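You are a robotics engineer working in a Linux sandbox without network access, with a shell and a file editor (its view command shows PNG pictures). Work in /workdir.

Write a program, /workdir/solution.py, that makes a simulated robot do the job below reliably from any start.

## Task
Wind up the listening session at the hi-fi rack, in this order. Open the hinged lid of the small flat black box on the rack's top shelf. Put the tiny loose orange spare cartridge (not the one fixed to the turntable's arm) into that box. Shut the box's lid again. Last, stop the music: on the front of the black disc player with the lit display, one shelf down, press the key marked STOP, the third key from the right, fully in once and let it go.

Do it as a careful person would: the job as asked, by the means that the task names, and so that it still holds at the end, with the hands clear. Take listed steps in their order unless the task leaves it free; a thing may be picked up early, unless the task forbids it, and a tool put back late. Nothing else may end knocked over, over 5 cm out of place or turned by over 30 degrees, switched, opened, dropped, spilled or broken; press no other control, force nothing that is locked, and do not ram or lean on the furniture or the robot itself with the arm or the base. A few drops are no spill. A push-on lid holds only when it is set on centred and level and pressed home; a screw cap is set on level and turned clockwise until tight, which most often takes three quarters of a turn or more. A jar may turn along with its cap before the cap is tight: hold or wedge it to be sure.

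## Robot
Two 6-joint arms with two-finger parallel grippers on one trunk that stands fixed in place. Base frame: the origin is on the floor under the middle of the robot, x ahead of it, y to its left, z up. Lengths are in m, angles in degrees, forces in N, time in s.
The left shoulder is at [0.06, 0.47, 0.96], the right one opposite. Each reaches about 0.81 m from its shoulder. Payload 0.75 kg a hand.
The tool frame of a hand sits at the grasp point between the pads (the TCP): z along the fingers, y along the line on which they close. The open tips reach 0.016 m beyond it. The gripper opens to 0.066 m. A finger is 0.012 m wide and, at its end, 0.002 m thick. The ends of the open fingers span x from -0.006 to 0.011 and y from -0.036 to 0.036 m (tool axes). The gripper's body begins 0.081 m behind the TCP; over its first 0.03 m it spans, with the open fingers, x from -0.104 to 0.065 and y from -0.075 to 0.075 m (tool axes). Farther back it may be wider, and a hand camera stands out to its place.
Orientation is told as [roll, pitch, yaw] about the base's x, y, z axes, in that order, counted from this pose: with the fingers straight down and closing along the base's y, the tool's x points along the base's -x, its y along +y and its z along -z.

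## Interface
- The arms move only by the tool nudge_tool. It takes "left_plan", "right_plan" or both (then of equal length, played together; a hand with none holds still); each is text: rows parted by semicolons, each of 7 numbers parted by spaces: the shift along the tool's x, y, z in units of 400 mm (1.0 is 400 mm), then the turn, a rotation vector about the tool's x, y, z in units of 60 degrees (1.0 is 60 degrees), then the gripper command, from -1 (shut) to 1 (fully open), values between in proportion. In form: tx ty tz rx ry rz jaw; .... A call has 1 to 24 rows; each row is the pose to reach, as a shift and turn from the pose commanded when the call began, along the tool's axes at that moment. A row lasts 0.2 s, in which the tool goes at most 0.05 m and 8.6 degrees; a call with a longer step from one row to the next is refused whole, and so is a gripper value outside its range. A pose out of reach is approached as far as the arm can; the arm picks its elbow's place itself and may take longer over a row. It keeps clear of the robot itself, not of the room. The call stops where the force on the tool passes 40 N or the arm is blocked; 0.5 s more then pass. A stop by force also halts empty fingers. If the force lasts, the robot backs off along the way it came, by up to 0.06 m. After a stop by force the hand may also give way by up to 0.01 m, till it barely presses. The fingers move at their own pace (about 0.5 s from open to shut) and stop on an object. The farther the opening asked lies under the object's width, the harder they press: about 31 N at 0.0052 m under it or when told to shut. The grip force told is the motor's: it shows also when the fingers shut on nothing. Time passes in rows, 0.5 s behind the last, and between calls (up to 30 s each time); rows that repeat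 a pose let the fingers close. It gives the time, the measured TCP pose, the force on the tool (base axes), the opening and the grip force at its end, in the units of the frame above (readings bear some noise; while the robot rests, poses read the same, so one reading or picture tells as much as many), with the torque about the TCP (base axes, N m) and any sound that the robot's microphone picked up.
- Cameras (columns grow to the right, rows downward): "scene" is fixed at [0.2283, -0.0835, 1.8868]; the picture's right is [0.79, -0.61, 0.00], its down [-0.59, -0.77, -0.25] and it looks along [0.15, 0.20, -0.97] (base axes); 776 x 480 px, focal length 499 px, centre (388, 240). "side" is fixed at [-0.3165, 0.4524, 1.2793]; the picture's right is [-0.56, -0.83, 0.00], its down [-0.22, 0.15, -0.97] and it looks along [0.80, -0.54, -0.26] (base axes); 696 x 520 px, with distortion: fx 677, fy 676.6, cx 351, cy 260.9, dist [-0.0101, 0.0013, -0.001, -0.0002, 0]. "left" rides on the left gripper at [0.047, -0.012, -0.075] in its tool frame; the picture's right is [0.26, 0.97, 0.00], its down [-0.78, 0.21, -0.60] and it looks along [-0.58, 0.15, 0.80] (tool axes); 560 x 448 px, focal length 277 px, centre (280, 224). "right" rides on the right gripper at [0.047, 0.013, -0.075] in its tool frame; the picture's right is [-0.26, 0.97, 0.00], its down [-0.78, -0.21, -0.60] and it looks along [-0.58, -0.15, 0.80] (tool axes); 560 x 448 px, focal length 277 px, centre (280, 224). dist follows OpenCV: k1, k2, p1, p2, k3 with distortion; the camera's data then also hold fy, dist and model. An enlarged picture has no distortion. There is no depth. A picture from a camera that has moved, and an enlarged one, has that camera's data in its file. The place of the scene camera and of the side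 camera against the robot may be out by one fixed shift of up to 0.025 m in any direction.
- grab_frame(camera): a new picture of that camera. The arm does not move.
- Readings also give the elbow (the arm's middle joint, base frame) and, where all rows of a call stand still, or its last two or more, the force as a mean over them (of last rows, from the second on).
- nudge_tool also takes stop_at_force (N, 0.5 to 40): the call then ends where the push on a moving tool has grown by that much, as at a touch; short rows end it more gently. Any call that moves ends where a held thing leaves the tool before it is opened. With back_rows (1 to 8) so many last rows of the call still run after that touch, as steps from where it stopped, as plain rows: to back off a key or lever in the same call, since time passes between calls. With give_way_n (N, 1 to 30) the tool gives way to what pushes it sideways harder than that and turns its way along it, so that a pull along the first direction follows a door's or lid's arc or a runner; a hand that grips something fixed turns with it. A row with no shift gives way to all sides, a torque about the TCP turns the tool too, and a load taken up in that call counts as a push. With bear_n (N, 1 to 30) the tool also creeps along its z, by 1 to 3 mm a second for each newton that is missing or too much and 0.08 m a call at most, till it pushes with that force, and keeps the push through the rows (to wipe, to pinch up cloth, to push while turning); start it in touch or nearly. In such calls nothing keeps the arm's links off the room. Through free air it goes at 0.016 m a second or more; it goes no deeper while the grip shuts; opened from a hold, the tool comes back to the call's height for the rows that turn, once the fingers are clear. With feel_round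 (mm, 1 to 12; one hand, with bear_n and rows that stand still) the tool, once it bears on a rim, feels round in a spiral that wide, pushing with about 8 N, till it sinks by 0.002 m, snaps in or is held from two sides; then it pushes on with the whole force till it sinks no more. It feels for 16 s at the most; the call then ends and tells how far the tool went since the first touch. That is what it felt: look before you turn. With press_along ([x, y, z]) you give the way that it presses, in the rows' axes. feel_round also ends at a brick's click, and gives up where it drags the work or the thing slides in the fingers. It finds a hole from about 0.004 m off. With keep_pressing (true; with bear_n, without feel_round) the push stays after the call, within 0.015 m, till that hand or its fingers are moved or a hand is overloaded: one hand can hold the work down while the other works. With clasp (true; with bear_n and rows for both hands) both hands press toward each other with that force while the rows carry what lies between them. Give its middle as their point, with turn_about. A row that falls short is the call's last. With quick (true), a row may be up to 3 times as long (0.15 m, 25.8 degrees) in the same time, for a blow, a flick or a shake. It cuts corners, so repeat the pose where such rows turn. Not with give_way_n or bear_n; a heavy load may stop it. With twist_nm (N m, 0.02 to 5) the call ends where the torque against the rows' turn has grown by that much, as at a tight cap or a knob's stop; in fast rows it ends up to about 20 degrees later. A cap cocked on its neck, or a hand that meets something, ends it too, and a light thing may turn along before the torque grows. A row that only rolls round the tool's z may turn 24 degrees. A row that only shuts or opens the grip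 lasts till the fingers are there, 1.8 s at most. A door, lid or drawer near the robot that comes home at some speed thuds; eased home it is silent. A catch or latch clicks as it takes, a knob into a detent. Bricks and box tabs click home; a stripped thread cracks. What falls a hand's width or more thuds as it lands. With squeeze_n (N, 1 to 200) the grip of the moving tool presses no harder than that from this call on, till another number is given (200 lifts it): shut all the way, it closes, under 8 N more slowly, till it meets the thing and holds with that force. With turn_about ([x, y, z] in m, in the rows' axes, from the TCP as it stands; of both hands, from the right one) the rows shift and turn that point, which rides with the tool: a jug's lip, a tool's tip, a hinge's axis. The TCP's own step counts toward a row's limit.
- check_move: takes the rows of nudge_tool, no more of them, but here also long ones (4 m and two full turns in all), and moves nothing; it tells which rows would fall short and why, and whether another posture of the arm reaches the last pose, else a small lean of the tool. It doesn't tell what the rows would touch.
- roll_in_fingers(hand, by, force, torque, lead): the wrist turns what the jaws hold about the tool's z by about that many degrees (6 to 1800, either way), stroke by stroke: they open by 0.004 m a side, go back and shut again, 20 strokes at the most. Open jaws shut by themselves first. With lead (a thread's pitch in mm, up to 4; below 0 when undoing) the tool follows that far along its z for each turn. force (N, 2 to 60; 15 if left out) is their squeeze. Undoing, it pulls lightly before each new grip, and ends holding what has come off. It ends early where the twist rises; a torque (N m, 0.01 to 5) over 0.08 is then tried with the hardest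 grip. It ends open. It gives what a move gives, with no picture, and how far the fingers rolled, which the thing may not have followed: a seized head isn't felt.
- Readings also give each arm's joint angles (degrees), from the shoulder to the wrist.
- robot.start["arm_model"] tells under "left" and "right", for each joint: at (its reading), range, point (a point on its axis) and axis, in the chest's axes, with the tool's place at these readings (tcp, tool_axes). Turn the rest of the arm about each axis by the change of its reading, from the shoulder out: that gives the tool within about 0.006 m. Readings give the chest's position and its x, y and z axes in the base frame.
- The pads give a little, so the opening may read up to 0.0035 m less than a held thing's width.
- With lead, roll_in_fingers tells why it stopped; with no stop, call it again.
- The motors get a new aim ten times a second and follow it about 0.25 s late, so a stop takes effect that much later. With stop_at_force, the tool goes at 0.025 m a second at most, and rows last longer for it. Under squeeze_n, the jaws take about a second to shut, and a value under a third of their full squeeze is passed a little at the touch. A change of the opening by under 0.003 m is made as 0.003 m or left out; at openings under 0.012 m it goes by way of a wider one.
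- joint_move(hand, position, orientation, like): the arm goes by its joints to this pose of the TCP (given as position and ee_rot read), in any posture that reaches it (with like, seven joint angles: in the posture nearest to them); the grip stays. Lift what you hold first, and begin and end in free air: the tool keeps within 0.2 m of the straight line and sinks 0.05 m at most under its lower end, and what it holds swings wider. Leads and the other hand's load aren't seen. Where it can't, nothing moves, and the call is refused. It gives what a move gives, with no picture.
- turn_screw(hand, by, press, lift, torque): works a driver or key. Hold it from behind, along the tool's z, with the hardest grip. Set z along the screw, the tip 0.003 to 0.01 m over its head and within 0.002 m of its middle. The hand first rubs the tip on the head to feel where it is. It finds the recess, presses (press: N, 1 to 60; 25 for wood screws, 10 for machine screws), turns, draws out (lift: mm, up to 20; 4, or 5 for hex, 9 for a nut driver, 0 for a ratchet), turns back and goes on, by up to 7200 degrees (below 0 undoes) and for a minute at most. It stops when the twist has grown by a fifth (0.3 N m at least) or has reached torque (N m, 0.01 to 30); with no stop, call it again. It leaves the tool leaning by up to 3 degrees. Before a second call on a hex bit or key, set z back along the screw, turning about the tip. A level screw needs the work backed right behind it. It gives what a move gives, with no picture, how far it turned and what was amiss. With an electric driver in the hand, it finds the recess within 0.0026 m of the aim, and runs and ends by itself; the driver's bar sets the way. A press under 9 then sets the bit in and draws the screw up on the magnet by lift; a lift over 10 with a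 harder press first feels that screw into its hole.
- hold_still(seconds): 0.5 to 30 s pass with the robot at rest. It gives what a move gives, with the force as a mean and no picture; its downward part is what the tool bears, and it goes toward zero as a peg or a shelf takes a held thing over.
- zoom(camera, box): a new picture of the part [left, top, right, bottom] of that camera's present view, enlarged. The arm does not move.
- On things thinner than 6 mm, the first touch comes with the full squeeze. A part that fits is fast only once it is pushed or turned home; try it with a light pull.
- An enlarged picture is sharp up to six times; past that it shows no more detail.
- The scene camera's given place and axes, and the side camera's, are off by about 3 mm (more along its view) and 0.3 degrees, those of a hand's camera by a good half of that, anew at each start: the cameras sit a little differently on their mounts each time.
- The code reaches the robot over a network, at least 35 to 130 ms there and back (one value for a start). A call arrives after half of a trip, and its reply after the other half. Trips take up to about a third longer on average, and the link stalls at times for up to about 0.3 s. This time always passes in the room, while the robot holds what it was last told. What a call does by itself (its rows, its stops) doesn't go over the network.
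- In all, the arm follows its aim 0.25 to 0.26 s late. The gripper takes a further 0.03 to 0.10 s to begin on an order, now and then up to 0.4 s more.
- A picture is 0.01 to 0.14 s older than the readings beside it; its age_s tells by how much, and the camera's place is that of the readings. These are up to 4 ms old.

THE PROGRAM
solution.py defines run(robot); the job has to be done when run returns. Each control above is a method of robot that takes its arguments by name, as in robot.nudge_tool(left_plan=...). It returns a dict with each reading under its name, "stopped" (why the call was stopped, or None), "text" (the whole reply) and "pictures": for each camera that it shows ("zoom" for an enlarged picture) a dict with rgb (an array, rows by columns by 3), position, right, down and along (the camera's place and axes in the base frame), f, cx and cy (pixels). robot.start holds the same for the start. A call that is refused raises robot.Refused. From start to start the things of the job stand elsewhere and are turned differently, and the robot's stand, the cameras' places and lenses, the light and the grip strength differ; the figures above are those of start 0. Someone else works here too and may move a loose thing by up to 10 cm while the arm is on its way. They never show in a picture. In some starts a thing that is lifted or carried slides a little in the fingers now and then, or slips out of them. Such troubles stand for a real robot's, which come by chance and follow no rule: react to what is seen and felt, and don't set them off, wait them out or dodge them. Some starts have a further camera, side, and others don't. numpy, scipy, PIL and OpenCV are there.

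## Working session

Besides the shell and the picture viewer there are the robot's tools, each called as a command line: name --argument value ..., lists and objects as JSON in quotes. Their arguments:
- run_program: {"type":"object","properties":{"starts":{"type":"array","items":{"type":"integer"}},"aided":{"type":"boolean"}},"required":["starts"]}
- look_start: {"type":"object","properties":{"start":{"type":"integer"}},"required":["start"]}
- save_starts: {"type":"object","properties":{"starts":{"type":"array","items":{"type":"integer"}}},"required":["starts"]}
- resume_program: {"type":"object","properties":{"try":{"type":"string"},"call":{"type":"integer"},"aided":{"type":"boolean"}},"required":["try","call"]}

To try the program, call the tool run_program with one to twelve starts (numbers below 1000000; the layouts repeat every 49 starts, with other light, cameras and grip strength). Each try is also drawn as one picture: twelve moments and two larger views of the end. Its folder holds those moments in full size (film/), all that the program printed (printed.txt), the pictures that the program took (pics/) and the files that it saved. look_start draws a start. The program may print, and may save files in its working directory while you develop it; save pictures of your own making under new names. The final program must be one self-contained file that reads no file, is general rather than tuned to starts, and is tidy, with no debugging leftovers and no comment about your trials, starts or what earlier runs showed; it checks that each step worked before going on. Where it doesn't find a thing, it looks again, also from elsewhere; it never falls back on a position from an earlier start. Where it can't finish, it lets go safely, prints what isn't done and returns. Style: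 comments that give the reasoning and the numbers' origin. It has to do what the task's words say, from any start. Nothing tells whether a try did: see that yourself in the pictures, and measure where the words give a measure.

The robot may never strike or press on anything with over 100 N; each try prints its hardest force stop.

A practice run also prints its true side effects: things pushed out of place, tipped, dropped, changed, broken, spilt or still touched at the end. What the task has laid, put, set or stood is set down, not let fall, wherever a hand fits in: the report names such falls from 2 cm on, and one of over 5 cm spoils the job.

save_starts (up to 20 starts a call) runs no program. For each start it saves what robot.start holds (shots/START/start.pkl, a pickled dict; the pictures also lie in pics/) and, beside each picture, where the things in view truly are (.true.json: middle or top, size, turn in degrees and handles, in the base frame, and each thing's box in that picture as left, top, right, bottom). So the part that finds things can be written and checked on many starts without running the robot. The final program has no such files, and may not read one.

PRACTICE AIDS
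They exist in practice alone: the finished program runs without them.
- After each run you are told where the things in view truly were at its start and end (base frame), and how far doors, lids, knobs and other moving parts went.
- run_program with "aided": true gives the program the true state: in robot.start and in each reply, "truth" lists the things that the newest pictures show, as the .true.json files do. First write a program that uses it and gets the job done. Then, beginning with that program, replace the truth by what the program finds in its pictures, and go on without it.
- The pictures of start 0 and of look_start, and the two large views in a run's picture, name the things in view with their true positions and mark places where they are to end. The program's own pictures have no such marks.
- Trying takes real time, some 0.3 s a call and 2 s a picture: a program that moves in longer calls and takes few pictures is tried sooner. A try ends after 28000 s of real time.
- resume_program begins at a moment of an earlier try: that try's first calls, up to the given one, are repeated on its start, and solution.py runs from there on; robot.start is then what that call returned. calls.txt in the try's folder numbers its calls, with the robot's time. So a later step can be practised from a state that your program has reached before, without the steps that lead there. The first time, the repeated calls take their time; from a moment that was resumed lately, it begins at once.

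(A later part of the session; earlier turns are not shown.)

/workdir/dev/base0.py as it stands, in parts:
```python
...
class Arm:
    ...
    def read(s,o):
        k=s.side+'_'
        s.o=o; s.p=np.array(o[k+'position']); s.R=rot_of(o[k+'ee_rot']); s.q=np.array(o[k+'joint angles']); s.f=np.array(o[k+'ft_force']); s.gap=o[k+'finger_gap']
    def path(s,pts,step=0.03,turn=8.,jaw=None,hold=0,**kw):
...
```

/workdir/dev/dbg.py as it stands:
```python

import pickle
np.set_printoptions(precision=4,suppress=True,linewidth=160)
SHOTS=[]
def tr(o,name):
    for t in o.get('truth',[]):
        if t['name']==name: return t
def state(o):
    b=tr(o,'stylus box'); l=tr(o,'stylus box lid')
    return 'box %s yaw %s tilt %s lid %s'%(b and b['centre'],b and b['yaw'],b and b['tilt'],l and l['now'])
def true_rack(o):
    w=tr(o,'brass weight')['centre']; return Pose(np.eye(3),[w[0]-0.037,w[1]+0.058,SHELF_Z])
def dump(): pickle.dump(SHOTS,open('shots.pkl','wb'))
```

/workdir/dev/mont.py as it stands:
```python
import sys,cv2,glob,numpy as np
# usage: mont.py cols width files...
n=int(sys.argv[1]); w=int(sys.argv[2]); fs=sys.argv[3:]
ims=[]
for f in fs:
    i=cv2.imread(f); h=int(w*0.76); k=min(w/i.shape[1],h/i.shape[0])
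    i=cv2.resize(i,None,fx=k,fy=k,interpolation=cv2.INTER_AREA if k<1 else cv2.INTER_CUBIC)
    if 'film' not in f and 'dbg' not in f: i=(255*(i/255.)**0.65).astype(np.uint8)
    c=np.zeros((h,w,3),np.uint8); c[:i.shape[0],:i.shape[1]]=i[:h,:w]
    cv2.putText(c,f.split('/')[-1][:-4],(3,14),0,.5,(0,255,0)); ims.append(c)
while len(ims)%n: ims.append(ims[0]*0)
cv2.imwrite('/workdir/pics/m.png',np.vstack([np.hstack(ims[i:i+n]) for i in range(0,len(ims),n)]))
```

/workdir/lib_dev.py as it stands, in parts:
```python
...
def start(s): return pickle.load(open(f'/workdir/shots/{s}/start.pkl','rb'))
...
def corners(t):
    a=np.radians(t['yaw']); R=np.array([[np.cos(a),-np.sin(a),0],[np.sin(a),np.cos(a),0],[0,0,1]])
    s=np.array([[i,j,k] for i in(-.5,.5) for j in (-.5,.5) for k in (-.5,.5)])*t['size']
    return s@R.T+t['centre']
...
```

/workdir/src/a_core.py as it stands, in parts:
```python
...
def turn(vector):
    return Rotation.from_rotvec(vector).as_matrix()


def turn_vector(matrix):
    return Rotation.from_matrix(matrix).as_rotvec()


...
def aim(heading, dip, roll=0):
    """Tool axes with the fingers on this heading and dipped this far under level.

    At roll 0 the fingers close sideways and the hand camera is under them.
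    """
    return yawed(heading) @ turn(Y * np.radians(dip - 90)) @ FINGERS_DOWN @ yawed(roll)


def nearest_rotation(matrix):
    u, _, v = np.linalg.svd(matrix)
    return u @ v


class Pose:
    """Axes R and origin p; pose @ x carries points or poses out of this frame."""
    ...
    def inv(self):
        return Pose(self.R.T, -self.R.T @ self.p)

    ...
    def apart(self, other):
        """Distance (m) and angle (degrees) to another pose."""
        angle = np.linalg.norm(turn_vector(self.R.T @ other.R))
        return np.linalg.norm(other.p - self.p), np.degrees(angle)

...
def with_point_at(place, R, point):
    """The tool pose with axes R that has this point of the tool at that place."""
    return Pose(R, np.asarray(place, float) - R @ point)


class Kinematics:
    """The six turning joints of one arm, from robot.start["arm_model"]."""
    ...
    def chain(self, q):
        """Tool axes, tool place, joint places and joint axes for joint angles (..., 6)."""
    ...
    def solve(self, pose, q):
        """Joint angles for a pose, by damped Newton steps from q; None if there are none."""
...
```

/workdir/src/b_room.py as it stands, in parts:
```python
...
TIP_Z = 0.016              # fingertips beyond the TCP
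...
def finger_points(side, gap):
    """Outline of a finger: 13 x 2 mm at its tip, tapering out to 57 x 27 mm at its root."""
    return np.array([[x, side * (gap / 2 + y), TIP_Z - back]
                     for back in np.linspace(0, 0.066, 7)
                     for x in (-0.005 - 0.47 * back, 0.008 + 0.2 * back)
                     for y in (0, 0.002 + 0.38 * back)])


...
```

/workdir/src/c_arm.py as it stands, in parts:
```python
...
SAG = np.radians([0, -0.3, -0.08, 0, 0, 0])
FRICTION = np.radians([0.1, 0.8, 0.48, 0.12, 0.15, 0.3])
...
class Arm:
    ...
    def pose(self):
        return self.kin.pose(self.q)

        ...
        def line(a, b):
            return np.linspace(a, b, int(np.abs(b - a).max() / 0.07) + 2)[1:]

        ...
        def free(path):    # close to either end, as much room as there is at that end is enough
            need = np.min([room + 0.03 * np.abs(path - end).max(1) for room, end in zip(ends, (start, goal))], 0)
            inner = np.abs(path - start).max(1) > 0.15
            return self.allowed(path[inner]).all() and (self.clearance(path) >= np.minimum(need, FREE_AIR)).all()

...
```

```bash
cd /workdir; cat > dev/load.py <<'E'
import sys,pickle; sys.path.insert(0,'/workdir')
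import glob
for _f in sorted(glob.glob('/workdir/src/*.py')): exec(compile(open(_f).read(),_f,'exec'))
exec(open('/workdir/dev/dbg.py').read())
E
cat > dev/an4.py <<'E'
exec(open('/workdir/dev/load.py').read())
rows=[]
for r in ('019_start3','019_start29'):
    S=pickle.load(open(f'runs/{r}/shots.pkl','rb')); K=true_rack(S[0])
    for o in S[1:]:
        kin=Kinematics(S[0],o['side']); x,y,z,h,d,ro=o['view']; P=with_point_at(K@[x,y,z],aim(h,d,ro),Z*TIP_Z)
        q=kin.solve(P,o['joints']); sg=np.sign(o['last'])*np.clip(np.abs(o['last'])/np.radians(.08),0,1)
        e=np.degrees(o['joints']-(q+SAG+FRICTION*sg))
        R,p,pl,ax=kin.chain(q); hand=p-0.13*R[:,2]; fore=(pl[2]+pl[4])/2; up=(pl[1]+pl[2])/2
        tq=[sum(m*np.cross(c-pl[j],-Z)@ax[j] for m,c,k in((0.9,hand,5),(0.8,fore,2),(0.8,up,1)) if j<=k) for j in range(6)]
        rows.append((e,sg,tq,o['side']=='left',r=='019_start3'))
E_,SG,TQ,SD,RN=map(np.array,zip(*rows))
for j in range(6):
    for nm,m in (('all',SD|~SD),('L3',SD&RN),('R3',~SD&RN),('L29',SD&~RN),('R29',~SD&~RN)):
        A=np.c_[np.ones(m.sum()),SG[m,j],TQ[m,j]]; c=np.linalg.lstsq(A,E_[m,j],rcond=1e-6)[0]
        A2=A[:,:2]; c2=np.linalg.lstsq(A2,E_[m,j],rcond=1e-6)[0]
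        if nm=='all' or j in(1,2): print(j,nm,c.round(2),'res %.2f'%(E_[m,j]-A@c).std(),c2.round(2),'res %.2f'%(E_[m,j]-A2@c2).std())
E
python3 dev/an4.py; python3 dev/mont.py 7 260 $(ls runs/019_start29/pics/*_{left,right}.png | grep -v 000_)
```

```text
0 all [-0.   -0.16  0.  ] res 0.07 [-0.   -0.16] res 0.07
1 all [ 0.16 -1.01  1.47] res 0.20 [ 1.13 -0.95] res 0.28
1 L3 [-0.13 -1.03  1.92] res 0.19 [ 1.01 -0.89] res 0.35
1 R3 [ 0.37 -1.05  1.29] res 0.13 [ 1.25 -1.02] res 0.15
1 L29 [ 0.7  -1.    0.74] res 0.23 [ 1.26 -0.97] res 0.24
1 R29 [ 0.63 -0.94  0.62] res 0.11 [ 1.01 -0.92] res 0.11
2 all [-0.02 -0.44  1.07] res 0.21 [ 0.37 -0.43] res 0.22
2 L3 [ 0.3  -0.49  0.38] res 0.19 [ 0.44 -0.49] res 0.19
2 R3 [ 0.23 -0.41  0.21] res 0.19 [ 0.3 -0.4] res 0.19
2 L29 [ 0.44 -0.39 -0.22] res 0.21 [ 0.35 -0.39] res 0.21
2 R29 [-0.2  -0.45  1.72] res 0.19 [ 0.32 -0.39] res 0.25
3 all [-0.03 -0.12  7.31] res 0.22 [-0.06 -0.24] res 0.29
4 all [-0.01 -0.23  4.38] res 0.19 [-0.02 -0.27] res 0.22
5 all [  -0.     -0.13 1274.07] res 0.23 [-0.   -0.13] res 0.23
```

View /workdir/pics/m.png

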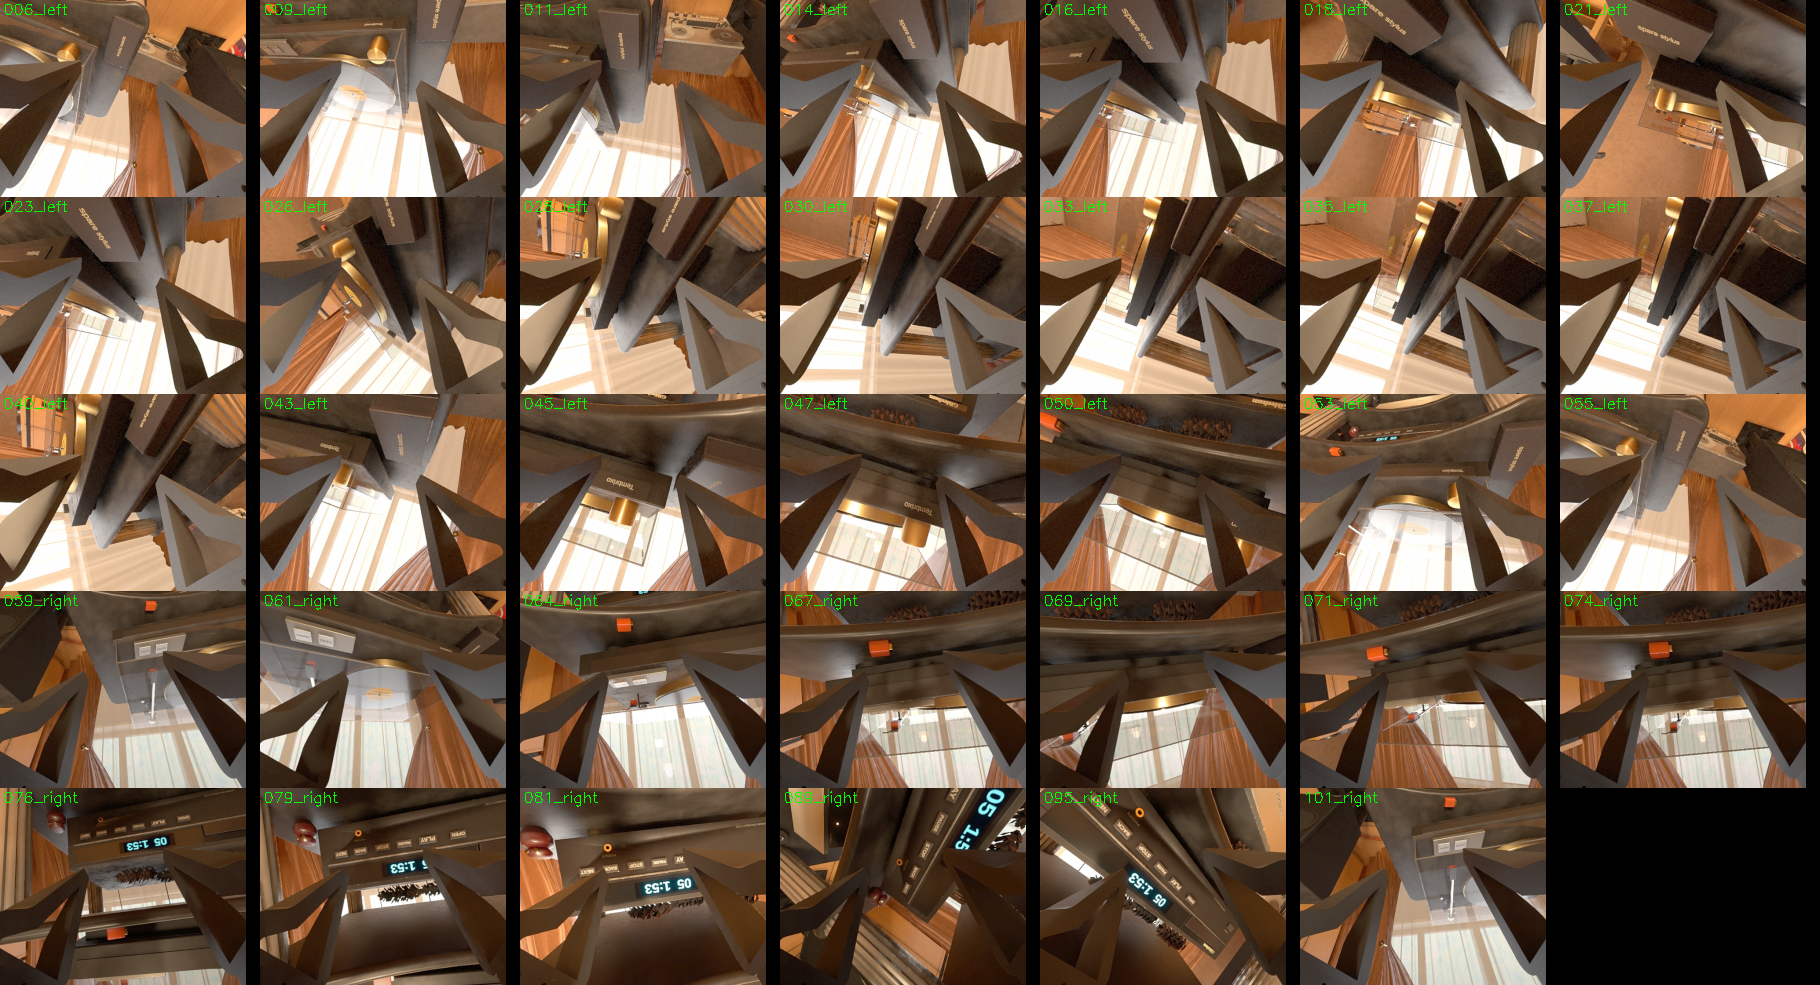

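```bash
cd /workdir; sed -i 's/^SAG = .*/SAG = np.radians([0, -1.1, -0.37, 0, 0, 0])/; s/^FRICTION = .*/FRICTION = np.radians([0.16, 0.95, 0.43, 0.2, 0.25, 0.15])/' src/c_arm.py
cat > dev/an5.py <<'E'
exec(open('/workdir/dev/load.py').read())
import time
sift=cv2.SIFT_create(1500,contrastThreshold=0.015)
def prep(o,kin):
    p=o['pictures'][o['side']]; cam=Pose(nearest_rotation(np.array([p['right'],p['down'],p['along']]).T),p['position']); tool=kin.pose(o['joints'])
    mount=tool.inv()@cam; m=np.full(p['rgb'].shape[:2],255,np.uint8); c=np.array([p['cx'],p['cy']])
    for sg in(-1,1):
        F=np.vstack([finger_points(sg,o[o['side']+'_finger_gap']),[[x,sg*y,-.066] for x in(-.03,.014) for y in (.02,.075)]]); d=mount.inv()@F
        cv2.fillConvexPoly(m,cv2.convexHull(np.clip(c+p['f']*d[:,:2]/np.maximum(d[:,2:],1e-3),-5000,5000).astype(np.int32)),0)
    m=cv2.erode(m,np.ones((13,13),np.uint8))
    g=(255*(cv2.cvtColor(p['rgb'],cv2.COLOR_RGB2GRAY)/255.)**.6).astype(np.uint8)
    k,d=sift.detectAndCompute(g,m); d=np.sqrt(d/d.sum(1,keepdims=True))
    r=np.c_[(np.array([a.pt for a in k])+.25-c)/p['f'],np.ones(len(k))]; r/=np.linalg.norm(r,axis=1,keepdims=True)
    return dict(q=o['joints'],mount=mount,r=r,d=d,cam=cam,last=o['last'],view=o['view'])
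def match(a,b):
    s=a['d']@b['d'].T; j=s.argmax(1); i=np.arange(len(j)); best=s[i,j]; mutual=s.argmax(0)[j]==i
    s[i,j]=-1; ok=mutual&((1-best)<0.64*(1-s.max(1))); return i[ok],j[ok]
def epi(Ra,pa,ra,Rb,pb,rb):
    u=np.einsum('nij,nj->ni',Ra,ra); v=np.einsum('nij,nj->ni',Rb,rb); t=pb-pa
    n1=np.cross(t,u); n2=np.cross(t,v)
    return (n1*v).sum(1)/np.sqrt((n1*n1).sum(1)+(n2*n2).sum(1)+1e-12)*277
if __name__=='__main__':
  for r in ('019_start3','019_start29'):
    S=pickle.load(open(f'runs/{r}/shots.pkl','rb'))
    for side in('left','right'):
        t0=time.time(); kin=Kinematics(S[0],side); V=[prep(o,kin) for o in S[1:] if o['side']==side]; n=len(V); M=[]
        for a in range(n):
            for b in range(a):
                if np.linalg.norm(V[a]['cam'].p-V[b]['cam'].p)<.015: continue
                i,j=match(V[a],V[b]); M+=[(a,b,*V[a]['r'][x],*V[b]['r'][y]) for x,y in zip(i,j)]
        M=np.array(M); A,B=M[:,0].astype(int),M[:,1].astype(int); Q=np.array([v['q'] for v in V]); mt=V[0]['mount']
        def res(x,m,per=None):
            dq=x[:6]+(0 if per is None else x[12:].reshape(n,6)); R,p=kin.chain(Q+dq)[:2]
            pc=p+R@(mt.p+x[9:12]); Rc=R@mt.R@turn(x[6:9])
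            return epi(Rc[A[m]],pc[A[m]],M[m,2:5],Rc[B[m]],pc[B[m]],M[m,5:8])
        x=np.zeros(12); pr=np.r_[np.radians([2]*6+[.2]*3),[.002]*3]; m=np.abs(res(x,slice(None)))<25
        for sc in(8,4,2,1):
            f=lambda x:np.r_[(lambda e:e/sc/np.sqrt(np.sqrt(1+(e/sc)**2)))(res(x,m)),x/pr]
            x=least_squares(f,x,x_scale=pr).x; m=np.abs(res(x,slice(None)))<4*sc
        e=res(x,m); print(r,side,'n',n,'matches',len(M),'in',m.sum(),'med %.2f'%np.median(np.abs(e)),'off',np.degrees(x[:6]).round(2),'mount',np.degrees(x[6:9]).round(2),(x[9:]*1e3).round(1),'%.1fs'%(time.time()-t0))
        x2=np.r_[x,np.zeros(6*n)]; pr2=np.r_[pr,np.radians([.3]*6*n)]
        for sc in(1,.5):
            f=lambda x:np.r_[(lambda e:e/sc/np.sqrt(np.sqrt(1+(e/sc)**2)))(res(x,m,1)),x/pr2]
            x2=least_squares(f,x2,x_scale=pr2,max_nfev=15).x; m=np.abs(res(x2,slice(None),1))<3*sc
        print('  per view: in',m.sum(),'med %.2f'%np.median(np.abs(res(x2,m,1))),'off',np.degrees(x2[:6]).round(2),'std',np.degrees(x2[12:].reshape(n,6).std(0)).round(2))
        if r=='019_start29' and side=='left':
            for k,v in enumerate(V): print('  ',v['view'],((A[m]==k)|(B[m]==k)).sum(),np.degrees(x2[12:].reshape(n,6)[k]).round(1),np.sign(v['last']).astype(int),np.degrees(v['q']).round())
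E
python3 dev/an5.py
```

```text
Traceback (most recent call last):
  File "/workdir/dev/an5.py", line 26, in <module>
    t0=time.time(); kin=Kinematics(S[0],side); V=[prep(o,kin) for o in S[1:] if o['side']==side]; n=len(V); M=[]
                                                  ~~~~^^^^^^^
  File "/workdir/dev/an5.py", line 8, in prep
    F=np.vstack([finger_points(sg,o[o['side']+'_finger_gap']),[[x,sg*y,-.066] for x in(-.03,.014) for y in (.02,.075)]]); d=mount.inv()@F
                                  ~^^^^^^^^^^^^^^^^^^^^^^^^^
KeyError: 'left_finger_gap'
```

```bash
cd /workdir; python3 -c "
import pickle; S=pickle.load(open('runs/019_start3/shots.pkl','rb')); print(S[1].keys(), S[1]['pictures']['left'].keys(), S[1]['text'][:300])"; sed -i "s/o\[o\['side'\]+'_finger_gap'\]/0.066/" dev/an5.py; python3 dev/an5.py
```

```text
dict_keys(['stopped', 'text', 'taken', 'truth', 'pictures', 'side', 'last', 'joints', 'view']) dict_keys(['position', 'right', 'down', 'along', 'f', 'cx', 'cy', 'age_s', 'rgb']) taken
019_start3 left n 21 matches 3556 in 1037 med 0.47 off [ 0.   -0.59  0.2   0.06 -2.09 -3.32] mount [-0.   -0.17 -0.09] [-0.3  0.8 -0.2] 3.3s
  per view: in 866 med 0.27 off [-0.   -0.21  0.03  0.05 -2.   -3.85] std [0.13 0.15 0.16 0.14 0.13 0.14]
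019_start3 right n 10 matches 721 in 131 med 0.73 off [ -0.   -10.65   0.84   1.3   -0.73  -1.84] mount [ 0.08  0.06 -0.01] [0.4 3.4 1. ] 1.5s
  per view: in 120 med 0.22 off [ 0.   -9.91  0.47  1.49 -0.96 -2.16] std [0.08 0.2  0.15 0.34 0.16 0.24]
019_start29 left n 21 matches 4266 in 1341 med 0.47 off [ 0.    0.27 -0.63  3.82  0.83  6.71] mount [ 0.01 -0.04 -0.15] [ 1.   2.6 -1.4] 3.6s
  per view: in 1111 med 0.26 off [-0.    0.56 -0.65  3.93  0.49  6.68] std [0.11 0.12 0.09 0.12 0.16 0.16]
   (-0.08, 0.05, 0.28, 0, 75, 0) 127 [-0.1 -0.1 -0.1  0.1  0.2  0. ] [-1  1 -1 -1  1 -1] [ 40.  27.  29. -10. 113.  35.]
   (-0.05, 0.0, 0.26, -30, 60, 0) 127 [-0.  -0.1  0.   0.   0.1  0.1] [ 1 -1  1  1 -1 -1] [40. 17. 55. -5. 80.  9.]
   (-0.06, 0.12, 0.2, -20, 70, 0) 175 [ 0.1 -0.2  0.1 -0.   0.1  0.3] [-1 -1  1  1 -1 -1] [28.  6. 79. -3. 77.  8.]
   (-0.05, 0.1, 0.15, -45, 50, 0) 174 [ 0.1  0.1  0.  -0.  -0.   0.1] [-1 -1  1  1 -1 -1] [ 22.  -1. 103.  21.  44. -34.]
   (0, 0.1, 0.1, -45, 50, 0) 115 [ 0.1 -0.1  0.1 -0.   0.   0. ] [-1  1 -1  1 -1 -1] [ 19.  10. 100.  27.  38. -43.]
   (0.04, 0.1, 0.1, -70, 50, 0) 149 [ 0.2  0.2 -0.   0.1 -0.   0.1] [-1  1 -1  1  1 -1] [ 12.  25.  78.  38.  61. -72.]
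   (0.04, 0.1, 0.1, -95, 50, 0) 94 [ 0.1  0.   0.   0.  -0.   0.2] [-1  1 -1  1  1 -1] [ 10.  38.  56.  40.  85. -88.]
   (0, 0.1, 0.1, -45, 50, 0) 104 [ 0.   0.1 -0.1  0.2  0.1 -0.1] [ 1 -1  1 -1 -1  1] [ 19.  10. 100.  27.  38. -43.]
   (0.04, 0.14, 0.15, -90, 45, -45) 94 [-0.1  0.1  0.   0.2  0.1  0.1] [-1  1 -1  1  1  1] [  4.  33.  57.  44.  88. -42.]
   (0.05, 0.16, 0.12, -90, 30, -90) 111 [-0.1 -0.1 -0.1 -0.   0.2 -0.1] [-1  1  1  1 -1  1] [ -2.  37.  65.  60.  87. -10.]
   (0.05, 0.17, 0.08, -90, 12, -90) 154 [ 0.   0.   0.1  0.   0.  -0.2] [-1  1  1  1  1 -1] [ -6.  44.  72.  76.  90. -26.]
   (0.05, 0.17, 0.03, -90, -4, -90) 94 [ 0.1  0.1 -0.1 -0.1 -0.3 -0.3] [-1  1 -1  1  1 -1] [ -7.  56.  72.  89.  97. -37.]
   (0.05, 0.19, 0.06, -90, -4, -90) 197 [ 0.  -0.1  0.2  0.1 -0.1 -0.4] [-1 -1 -1  1  1 -1] [ -9.  54.  71.  88.  99. -33.]
   (0.05, 0.17, 0.03, -90, -4, -90) 103 [ 0.1 -0.1 -0.1 -0.2 -0.3  0. ] [ 1 -1 -1  1  1  1] [ -7.  56.  71.  89.  98. -37.]
   (0.05, 0.16, 0.12, -90, 30, -90) 118 [-0.2  0.1 -0.2  0.   0.3  0.2] [ 1 -1 -1 -1 -1  1] [ -2.  37.  65.  60.  87. -10.]
   (-0.08, 0.05, 0.12, -30, 40, 0) 50 [-0.1  0.2  0.  -0.2 -0.2 -0.1] [ 1 -1  1 -1 -1  1] [ 38.  -4. 118. -21.  18.  26.]
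   (-0.07, -0.05, 0.08, -20, 45, 0) 39 [-0.1 -0.1  0.  -0.   0.2 -0.1] [ 1  1 -1 -1  1  1] [ 52.  16.  98. -42.  34.  60.]
   (-0.07, -0.12, 0.06, -15, 40, 0) 36 [-0.1  0.1 -0.  -0.  -0.3  0.1] [ 1  1 -1 -1  1  1] [ 59.  28.  85. -54.  41.  78.]
   (-0.08, -0.2, 0.06, -25, 35, 0) 19 [ 0.  -0.2  0.1  0.1 -0.  -0.1] [ 1  1 -1 -1 -1 -1] [ 63.  37.  74. -57.  38.  75.]
   (-0.1, -0.1, 0.2, -30, 70, 0) 44 [ 0.2 -0.2  0.1 -0.3  0.   0.2] [-1 -1 -1  1  1 -1] [52. 35. 35. -7. 93. 20.]
   (-0.08, 0.05, 0.28, 0, 75, 0) 98 [-0.1  0.2  0.   0.  -0.1  0.1] [-1 -1 -1 -1  1  1] [ 40.  27.  29. -10. 113.  35.]
019_start29 right n 13 matches 1675 in 582 med 0.23 off [-0.   -2.32  0.71 -0.39 -1.71 -4.54] mount [-0.03  0.02 -0.03] [ 1.2 -0.9  0.2] 1.9s
  per view: in 541 med 0.15 off [ 0.   -3.26  1.26 -0.48 -1.97 -4.2 ] std [0.12 0.09 0.09 0.17 0.11 0.16]
```

```bash
cd /workdir; cat > src/d_view.py <<'E'


# ---------------------------------------------------------------- pictures

class View:
    """A picture with its camera. A hand camera's pose follows the arm's present offsets."""

    def __init__(self, picture, arm=None):
        self.rgb = picture["rgb"]
        self.log = np.log(self.rgb.astype(np.float32) + 12)    # evens out light and shade on black
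        self.f, self.centre = picture["f"], np.array([picture["cx"], picture["cy"]])
        axes = nearest_rotation(np.array([picture["right"], picture["down"], picture["along"]]).T)
        self.camera = Pose(axes, picture["position"])
        self.free = np.ones(self.rgb.shape[:2], np.uint8)
        if arm:
            self.joints = arm.joints
            self.mount = arm.read.inv() @ self.camera
            for side in (-1, 1):
                rail = [[x, side * y, -0.066] for x in (-0.03, 0.014) for y in (arm.gap / 2, 0.075)]
                outline = self.pixels(arm.read @ np.vstack([finger_points(side, arm.gap), rail]))
                cv2.fillConvexPoly(self.free, cv2.convexHull(np.clip(outline, -5e3, 5e3).astype(np.int32)), 0)
            self.free = cv2.erode(self.free, np.ones((9, 9), np.uint8))
            self.camera = arm.pose @ self.mount

    def pixels(self, points):
        local = self.camera.inv() @ points
        return self.centre + self.f * local[..., :2] / np.maximum(local[..., 2:], 1e-3)

    def local_rays(self, pixels):
        pixels = np.asarray(pixels, float)
        rays = np.concatenate([(pixels - self.centre) / self.f, np.ones(pixels.shape[:-1] + (1,))], -1)
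        return rays / np.linalg.norm(rays, axis=-1, keepdims=True)

    def on_plane(self, pixels, value, axis=2):
        """Where the rays of these pixels meet the plane on which that coordinate has this value."""
        rays = self.local_rays(pixels) @ self.camera.R.T
        return self.camera.p + rays * (value - self.camera.p[axis]) / rays[..., axis:axis + 1]

    def sample(self, image, pixels):
        at = (np.asarray(pixels) - 0.5).astype(np.float32)
        return cv2.remap(image, at[..., 0], at[..., 1], cv2.INTER_LINEAR, borderMode=cv2.BORDER_REPLICATE)

    def shows(self, pixels):
        """Which of these pixels lie in the picture and not behind a finger."""
        at = np.clip(np.floor(pixels), -1, self.free.shape[::-1]).astype(int) + 1
        return np.pad(self.free, 1)[at[..., 1], at[..., 0]] > 0

    def segments(self):
        """Straight edges of 25 px or more, as the rays of their two ends in the camera's frame."""
        grey = (255 * (cv2.cvtColor(self.rgb, cv2.COLOR_RGB2GRAY) / 255) ** 0.5).astype(np.uint8)
        found = cv2.createLineSegmentDetector(cv2.LSD_REFINE_STD, 0.8, 0.7, 0.8).detect(grey)[0]
        ends = np.zeros((0, 2, 2)) if found is None else found.reshape(-1, 2, 2) + 0.6
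        along = ends[:, :1] + np.linspace(0, 1, 7)[:, None] * (ends[:, 1:] - ends[:, :1])
        long = np.linalg.norm(ends[:, 1] - ends[:, 0], axis=1) >= 25
        return self.local_rays(ends[long & (self.shows(along).mean(1) > 0.8)])
E
cat > dev/an6.py <<'E'
exec(open('/workdir/dev/load.py').read())
import time,types
def views(r,side):
    S=pickle.load(open(f'/workdir/runs/{r}/shots.pkl','rb')); kin=Kinematics(S[0],side); V=[]
    for o in S[1:]:
        if o['side']==side:
            P=kin.pose(o['joints']); v=View(o['pictures'][side],types.SimpleNamespace(joints=o['joints'],read=P,pose=P,gap=o.get('gap',.066))); v.o=o; v.seg=v.segments(); V.append(v)
    return S[0],kin,V
PRIOR=np.radians([1,.6,.6,2.5,2.5,4])
def slant(seg):
    mid=seg.sum(1); mid/=np.linalg.norm(mid,axis=1,keepdims=True)
    n=np.cross(mid[:,None],np.eye(3)); s=np.linalg.norm(n,axis=2); half=(seg[:,1]-seg[:,0])/2; L=np.linalg.norm(half,axis=1)
    return (n@half[:,:,None])[...,0]/(s*L[:,None]),s,L
def calibrate(kin,V,x=None,scales=(4,2,1,.5,.3)):
    idx=np.concatenate([[i]*len(v.seg) for i,v in enumerate(V)]).astype(int); seg=np.concatenate([v.seg@v.mount.R.T for v in V]); Q=np.array([v.joints for v in V]); ar=np.arange(len(idx))
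    world=lambda x:seg@np.swapaxes(kin.chain(Q+x)[0],1,2)[idx]
    x=np.zeros(6) if x is None else x
    for sc in scales:
        for it in range(3):
            a,s,L=slant(world(x)); k=np.argmin(np.abs(a)+(s<.25),1); sig=np.hypot(np.radians(sc),0.25/277/L); w=1/sig/(1+(a[ar,k]/sig/1.5)**2)
            x=least_squares(lambda x:np.r_[slant(world(x))[0][ar,k]*w*.3,x/PRIOR],x,x_scale=PRIOR,max_nfev=3).x
    return x,idx,k,np.abs(a[ar,k])<2*sig,world(x)
if __name__=='__main__':
  for r in ('019_start3','019_start29'):
    for side in('left','right'):
        t0=time.time(); st,kin,V=views(r,side); x,idx,k,ok,_=calibrate(kin,V)
        print(r,side,np.degrees(x).round(2),'segs',len(k),'in',[int((ok&(k==j)).sum()) for j in range(3)],'%.1fs'%(time.time()-t0))
        rs=np.random.default_rng(0); D=[]
        for t in range(6):
            sub=rs.choice(len(V),5,replace=False); y=calibrate(kin,[V[i] for i in sub])[0]
            D.append(max(kin.pose(v.joints+x).apart(kin.pose(v.joints+y)) for v in V))
        print('   5-view subsets: worst mm/deg',(np.array(D)*[1000,1]).round(1).tolist())
        E_=[]
        for v in V:
            y=calibrate(kin,[v],x,(1,.5,.3))[0]; E_.append(np.degrees(turn_vector(kin.pose(v.joints+y).R@kin.pose(v.joints+x).R.T)))
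        print('   per view rot rms',np.sqrt((np.array(E_)**2).mean(0)).round(2),'max',np.abs(E_).max(0).round(2))
E
python3 dev/an6.py
```

```text
019_start3 left [-0.04  0.09  0.09  0.06 -2.16 -3.36] segs 2421 in [468, 374, 744] 1.3s
   5-view subsets: worst mm/deg [[2.3, 0.5], [0.7, 0.2], [0.6, 0.1], [0.5, 0.1], [1.2, 0.2], [1.4, 0.1]]
   per view rot rms [0.16 0.22 0.36] max [0.35 0.57 1.17]
019_start3 right [-0.31 -0.11 -0.11  1.31 -0.32 -1.  ] segs 1074 in [54, 302, 277] 0.9s
   5-view subsets: worst mm/deg [[1.7, 0.1], [0.7, 0.1], [0.6, 0.1], [1.6, 0.2], [1.7, 0.3], [1.8, 0.2]]
   per view rot rms [0.19 0.42 0.29] max [0.33 0.89 0.53]
019_start29 left [-1.24 -0.14 -0.14  3.92  0.6   6.96] segs 2101 in [446, 320, 690] 1.1s
   5-view subsets: worst mm/deg [[9.5, 1.2], [5.9, 0.8], [5.5, 0.7], [3.7, 0.7], [4.9, 0.6], [2.9, 0.4]]
   per view rot rms [0.75 0.72 0.78] max [2.39 1.52 1.97]
019_start29 right [ 0.12  0.07  0.07 -0.27 -1.72 -4.83] segs 1593 in [71, 500, 389] 0.6s
   5-view subsets: worst mm/deg [[1.5, 0.2], [0.5, 0.1], [1.0, 0.2], [0.4, 0.1], [1.4, 0.2], [0.9, 0.3]]
   per view rot rms [0.11 0.63 0.39] max [0.25 1.64 1.06]
```

```bash
cd /workdir; cat > dev/an7.py <<'E'
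__name__='x'; exec(open('/workdir/dev/an6.py').read())
from lib_dev import start
print({k:sorted(set(tuple(sorted(set(start(s)['pictures'][k])-{'position','right','down','along','f','cx','cy','rgb','age_s'})) for s in range(30))) for k in('left','right','scene','side')})
print([ (start(s)['pictures']['left']['rgb'].shape[:2],round(start(s)['pictures']['left']['f'])) for s in range(0,30,3)])
for r in('019_start29','019_start3'):
  st,kin,V=views(r,'left'); x,idx,k,ok,_=calibrate(kin,V)
  for i,v in enumerate(V[:21 if r.endswith('29') else 0]):
    y=calibrate(kin,[v],x,(1,.5,.3))[0]; w=turn_vector(kin.pose(v.joints+y).R@kin.pose(v.joints+x).R.T)
    print(v.o['view'][3:],np.degrees(v.joints).round(),np.degrees(w).round(1),np.degrees(kin.pose(v.joints).R.T@w).round(1),[int((ok&(k==j)&(idx==i)).sum()) for j in range(3)])
E
python3 dev/an7.py
```

```text
{'left': [()], 'right': [()], 'scene': [()], 'side': [('dist', 'fy', 'model')]}
[((448, 560), 277), ((448, 560), 277), ((448, 560), 277), ((448, 560), 277), ((448, 560), 277), ((448, 560), 277), ((448, 560), 277), ((448, 560), 277), ((448, 560), 277), ((448, 560), 277)]
(0, 75, 0) [ 40.  27.  29. -10. 113.  35.] [ 2.4 -1.5  0.3] [-2.4 -1.5  0.3] [12, 24, 11]
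(-30, 60, 0) [40. 17. 55. -5. 80.  9.] [-0.3 -1.4 -0.1] [-0.4 -1.4  0.3] [18, 34, 19]
(-20, 70, 0) [28.  6. 79. -3. 77.  8.] [ 0.2 -0.8 -0. ] [-0.5 -0.7  0.2] [16, 23, 14]
(-45, 50, 0) [ 22.  -1. 103.  21.  44. -34.] [ 0.  0. -0.] [ 0.   0.1 -0. ] [22, 5, 46]
(-45, 50, 0) [ 19.  10. 100.  27.  38. -43.] [-0.  -0.1 -0.4] [ 0.2 -0.1  0.3] [22, 4, 43]
(-70, 50, 0) [ 12.  25.  78.  38.  61. -72.] [ 0.2 -0.1 -0.8] [0.4 0.2 0.7] [27, 3, 62]
(-95, 50, 0) [ 10.  38.  56.  40.  85. -88.] [ 1.4  0.  -0.7] [0.5 1.4 0.4] [23, 8, 17]
(-45, 50, 0) [ 19.  10. 100.  27.  38. -43.] [-0.   0.1 -0.2] [0.2 0.  0.1] [28, 6, 35]
(-90, 45, -45) [  4.  33.  57.  44.  88. -42.] [ 0.5  0.2 -0.1] [-0.2  0.5 -0.1] [26, 7, 43]
(-90, 30, -90) [ -2.  37.  65.  60.  87. -10.] [ 0.3 -0.  -0.3] [-0.3  0.3  0.2] [43, 6, 49]
(-90, 12, -90) [ -6.  44.  72.  76.  90. -26.] [ 0.4 -0.1 -0.4] [-0.4  0.4  0.2] [48, 9, 37]
(-90, -4, -90) [ -7.  56.  72.  89.  97. -37.] [ 0.5  0.  -1.5] [-0.5  1.5 -0.1] [25, 7, 38]
(-90, -4, -90) [ -9.  54.  71.  88.  99. -33.] [ 0.5 -0.1 -1.3] [-0.6  1.3  0.1] [33, 5, 38]
(-90, -4, -90) [ -7.  56.  71.  89.  98. -37.] [ 1.1  0.1 -2. ] [-1.1  2.  -0.3] [25, 6, 33]
(-90, 30, -90) [ -2.  37.  65.  60.  87. -10.] [ 0.3  0.1 -0.4] [-0.3  0.3  0.1] [36, 3, 43]
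(-30, 40, 0) [ 38.  -4. 118. -21.  18.  26.] [-0.1 -0.  -0.2] [ 0.2 -0.1  0.1] [15, 18, 28]
(-20, 45, 0) [ 52.  16.  98. -42.  34.  60.] [-0.2 -1.1 -1.4] [ 0.8 -1.1  1.1] [1, 23, 22]
(-15, 40, 0) [ 59.  28.  85. -54.  41.  78.] [ 0.2 -1.1 -0.8] [ 0.3 -1.   0.9] [6, 30, 23]
(-25, 35, 0) [ 63.  37.  74. -57.  38.  75.] [ 0.1 -1.1 -0.5] [ 0.1 -1.   0.7] [4, 43, 26]
(-30, 70, 0) [52. 35. 35. -7. 93. 20.] [ 0.1 -0.1 -0.2] [-0.1 -0.1  0.2] [4, 31, 46]
(0, 75, 0) [ 40.  27.  29. -10. 113.  35.] [ 1.3 -1.5  0.4] [-1.3 -1.5 -0.1] [12, 25, 17]
```

```bash
cd /workdir; cat > dev/an8.py <<'E'
__name__='x'; exec(open('/workdir/dev/an6.py').read())
from lib_dev import corners
def tb(v,names=('stylus box','spare cartridge','brass weight')):
    out=[]
    for t in v.o['truth']:
        if t['name'] in names and t.get('box'):
            C=corners(t)
            if ((C-v.camera.p)@v.camera.R[:,2]).min()<.02: continue
            uv=v.pixels(C); b=np.r_[uv.min(0),uv.max(0)]; ok=(b>2)&(b<[558,446,558,446])
            out.append((t['name'][:6],np.where(ok,(b-t['box']).round(),np.nan),np.linalg.norm(np.array(t['centre'])-v.camera.p)))
    return out
if 1:
  st,kin,V=views('019_start29','left'); x,idx,k,ok,_=calibrate(kin,V)
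  for v in V[:16]:
    v.camera=kin.pose(v.joints+x)@v.mount; print(v.o['view'][3:],*['%s %s %.2f'%a for a in tb(v)])
  ims=[]
  for i in(0,6,13):
    v=V[i]; im=(255*(v.rgb[...,::-1]/255.)**.6).astype(np.uint8).copy()
    for s,kk,o in zip(v.seg,k[idx==i],ok[idx==i]):
        uv=(v.centre+v.f*s[:,:2]/s[:,2:]).astype(int); cv2.line(im,tuple(uv[0].tolist()),tuple(uv[1].tolist()),[(0,0,255),(0,255,0),(255,0,0)][kk] if o else (0,0,0),1)
    ims.append(im)
  cv2.imwrite('pics/m.png',np.hstack(ims))
E
python3 dev/an8.py
```

```text
(0, 75, 0)
(-30, 60, 0)
(-20, 70, 0)
(-45, 50, 0)
(-45, 50, 0)
(-70, 50, 0)
(-95, 50, 0)
(-45, 50, 0)
(-90, 45, -45)
(-90, 30, -90)
(-90, 12, -90)
(-90, -4, -90)
(-90, -4, -90)
(-90, -4, -90)
(-90, 30, -90)
(-30, 40, 0)
```

View /workdir/pics/m.png

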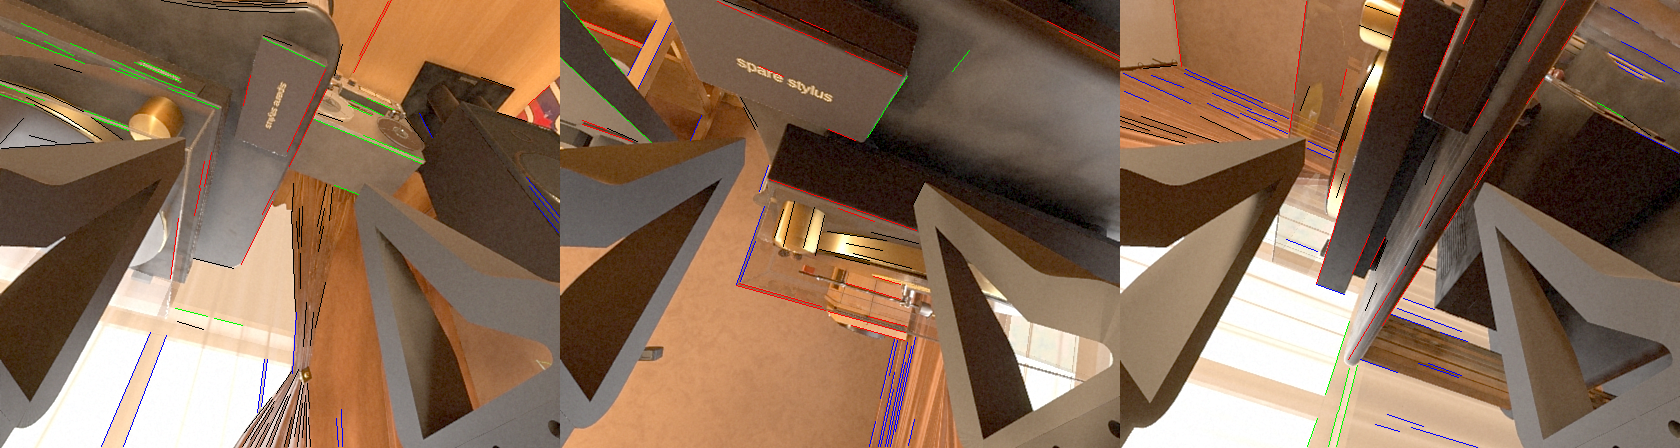

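```bash
cd /workdir; cat > dev/an9.py <<'E'
__name__='x'; exec(open('/workdir/dev/an6.py').read())
def cal2(kin,V,x0,use):
    idx=np.concatenate([[i]*len(v.seg) for i,v in enumerate(V)]).astype(int); seg=np.concatenate([v.seg for v in V]); Q=np.array([v.joints for v in V]); ar=np.arange(len(idx)); mt=V[0].mount.R
    uv=seg[...,:2]/seg[...,2:]; D=np.array([np.sign(v.o['last']) for v in V])
    R,p,pl,ax=kin.chain(Q); hand=p-0.13*R[:,:,2]+(-.02)*R[:,:,0]; TQ=np.stack([(np.cross(hand-pl[:,j],-Z)*ax[:,j]).sum(1) for j in range(6)],1)
    pr=np.r_[PRIOR,[.03*('f' in use)+1e-7],[.03*('k' in use)+1e-7],[np.radians(1)*('m' in use)+1e-7]*3,[.02*('g' in use)+1e-7]*6,[np.radians(.7)*('b' in use)+1e-7]*6,[np.radians(.7)*('t' in use)+1e-7]*6]
    def world(x):
        u=uv*(1+x[6]+x[7]*(uv**2).sum(-1,keepdims=True)); r=np.concatenate([u,np.ones(u.shape[:-1]+(1,))],-1); r/=np.linalg.norm(r,axis=-1,keepdims=True)
        return r@np.swapaxes(kin.chain(Q+x[:6]+x[11:17]*(Q-Q.mean(0))+x[17:23]*D+x[23:29]*np.tanh(TQ/.01))[0]@mt@turn(x[8:11]),1,2)[idx]
    x=np.r_[x0,np.zeros(23)]
    for sc in (1,.5,.3):
        for it in range(4):
            a,s,L=slant(world(x)); k=np.argmin(np.abs(a)+(s<.25),1); sig=np.hypot(np.radians(sc),0.25/277/L); w=1/sig/(1+(a[ar,k]/sig/1.5)**2)
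            x=least_squares(lambda x:np.r_[slant(world(x))[0][ar,k]*w*.3,x/pr],x,x_scale=pr,max_nfev=3).x
    sc=(L*np.exp(-.5*(a[ar,k]/sig)**2)).sum()
    ex={'f':x[6].round(3),'k':x[7].round(3),'m':np.degrees(x[8:11]).round(1),'g':x[11:17].round(3),'b':np.degrees(x[17:23]).round(1),'t':np.degrees(x[23:29]).round(1)}
    print('  %-6s score %.1f'%(use,sc),np.degrees(x[:6]).round(1),*[ex[c] for c in use])
for r,side in(('019_start29','left'),('019_start3','left'),('019_start29','right')):
    st,kin,V=views(r,side); x=calibrate(kin,V)[0]; print(r,side)
    for use in('','f','k','fk','m','g','b','t'): cal2(kin,V,x,use)
print(V[0].o['truth'][:2])
E
python3 dev/an9.py
```

```text
019_start29 left
         score 82.0 [-1.2 -0.1 -0.1  3.9  0.6  7. ]
  f      score 82.0 [-1.2 -0.1 -0.1  3.9  0.6  7. ] -0.0
  k      score 81.9 [-1.2 -0.1 -0.1  3.9  0.6  7. ] -0.001
  fk     score 81.9 [-1.2 -0.1 -0.1  3.9  0.6  7. ] -0.0 -0.001
  m      score 82.1 [-1.2 -0.1 -0.1  3.9  0.7  6.6] [-0.1  0.2 -0.3]
  g      score 82.1 [-1.2 -0.1 -0.1  3.9  0.5  7.1] [-0.001 -0.003 -0.003  0.003 -0.001  0.   ]
  b      score 82.1 [-1.2 -0.2 -0.2  3.9  0.6  7. ] [0.  0.  0.  0.1 0.  0.1]
  t      score 82.3 [-1.2 -0.1 -0.1  3.9  0.6  7. ] [-0.  -0.1 -0.1 -0.1  0.   0. ]
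019_start3 left
         score 95.2 [-0.   0.1  0.1  0.1 -2.2 -3.4]
  f      score 95.1 [-0.   0.1  0.1  0.1 -2.2 -3.4] -0.0
  k      score 95.3 [-0.1  0.1  0.1  0.1 -2.2 -3.4] 0.001
  fk     score 95.2 [-0.1  0.1  0.1  0.1 -2.2 -3.4] -0.001 0.001
  m      score 95.2 [-0.1  0.1  0.1  0.  -2.2 -3.2] [-0.1 -0.2  0.1]
  g      score 95.4 [-0.   0.   0.   0.1 -2.  -3.3] [ 0.005  0.003  0.001  0.001 -0.001 -0.001]
  b      score 95.2 [-0.   0.1  0.1  0.1 -2.2 -3.4] [ 0. -0. -0.  0. -0. -0.]
  t      score 95.3 [-0.   0.   0.   0.1 -2.2 -3.4] [ 0.   0.1  0.1 -0.  -0.   0. ]
019_start29 right
         score 64.4 [ 0.1  0.1  0.1 -0.2 -1.7 -4.8]
  f      score 64.5 [ 0.1  0.1  0.1 -0.2 -1.7 -4.8] 0.001
  k      score 64.5 [ 0.1  0.1  0.1 -0.2 -1.7 -4.8] 0.001
  fk     score 64.5 [ 0.1  0.1  0.1 -0.2 -1.7 -4.8] 0.001 0.001
  m      score 64.5 [ 0.1  0.1  0.1 -0.3 -1.7 -4.5] [ 0.   0.2 -0.2]
  g      score 64.5 [ 0.2  0.1  0.1 -0.3 -1.6 -4.7] [ 0.     0.002  0.002  0.001  0.001 -0.   ]
  b      score 64.5 [ 0.1  0.1  0.1 -0.2 -1.7 -4.8] [-0.   0.1  0.  -0.   0.  -0. ]
  t      score 64.5 [ 0.2  0.   0.  -0.2 -1.7 -4.7] [ 0.   0.1  0.1 -0.  -0.1 -0. ]
[{'name': 'stylus box lid', 'centre': [0.529, 0.195, 0.916], 'handles': [[0.468, 0.195, 0.916]], 'moves': 'turns', 'axis': [0.0, 1.0, 0.0], 'pivot': [0.59, 0.195, 0.912], 'now': -0.0, 'shut_open': [0.0, 105.0]}, {'name': 'spare cartridge', 'centre': [0.5, -0.23, 0.893], 'size': [0.016, 0.028, 0.015], 'yaw': -12.0, 'tilt': 0, 'foot_top_z': [0.886, 0.901]}]
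```

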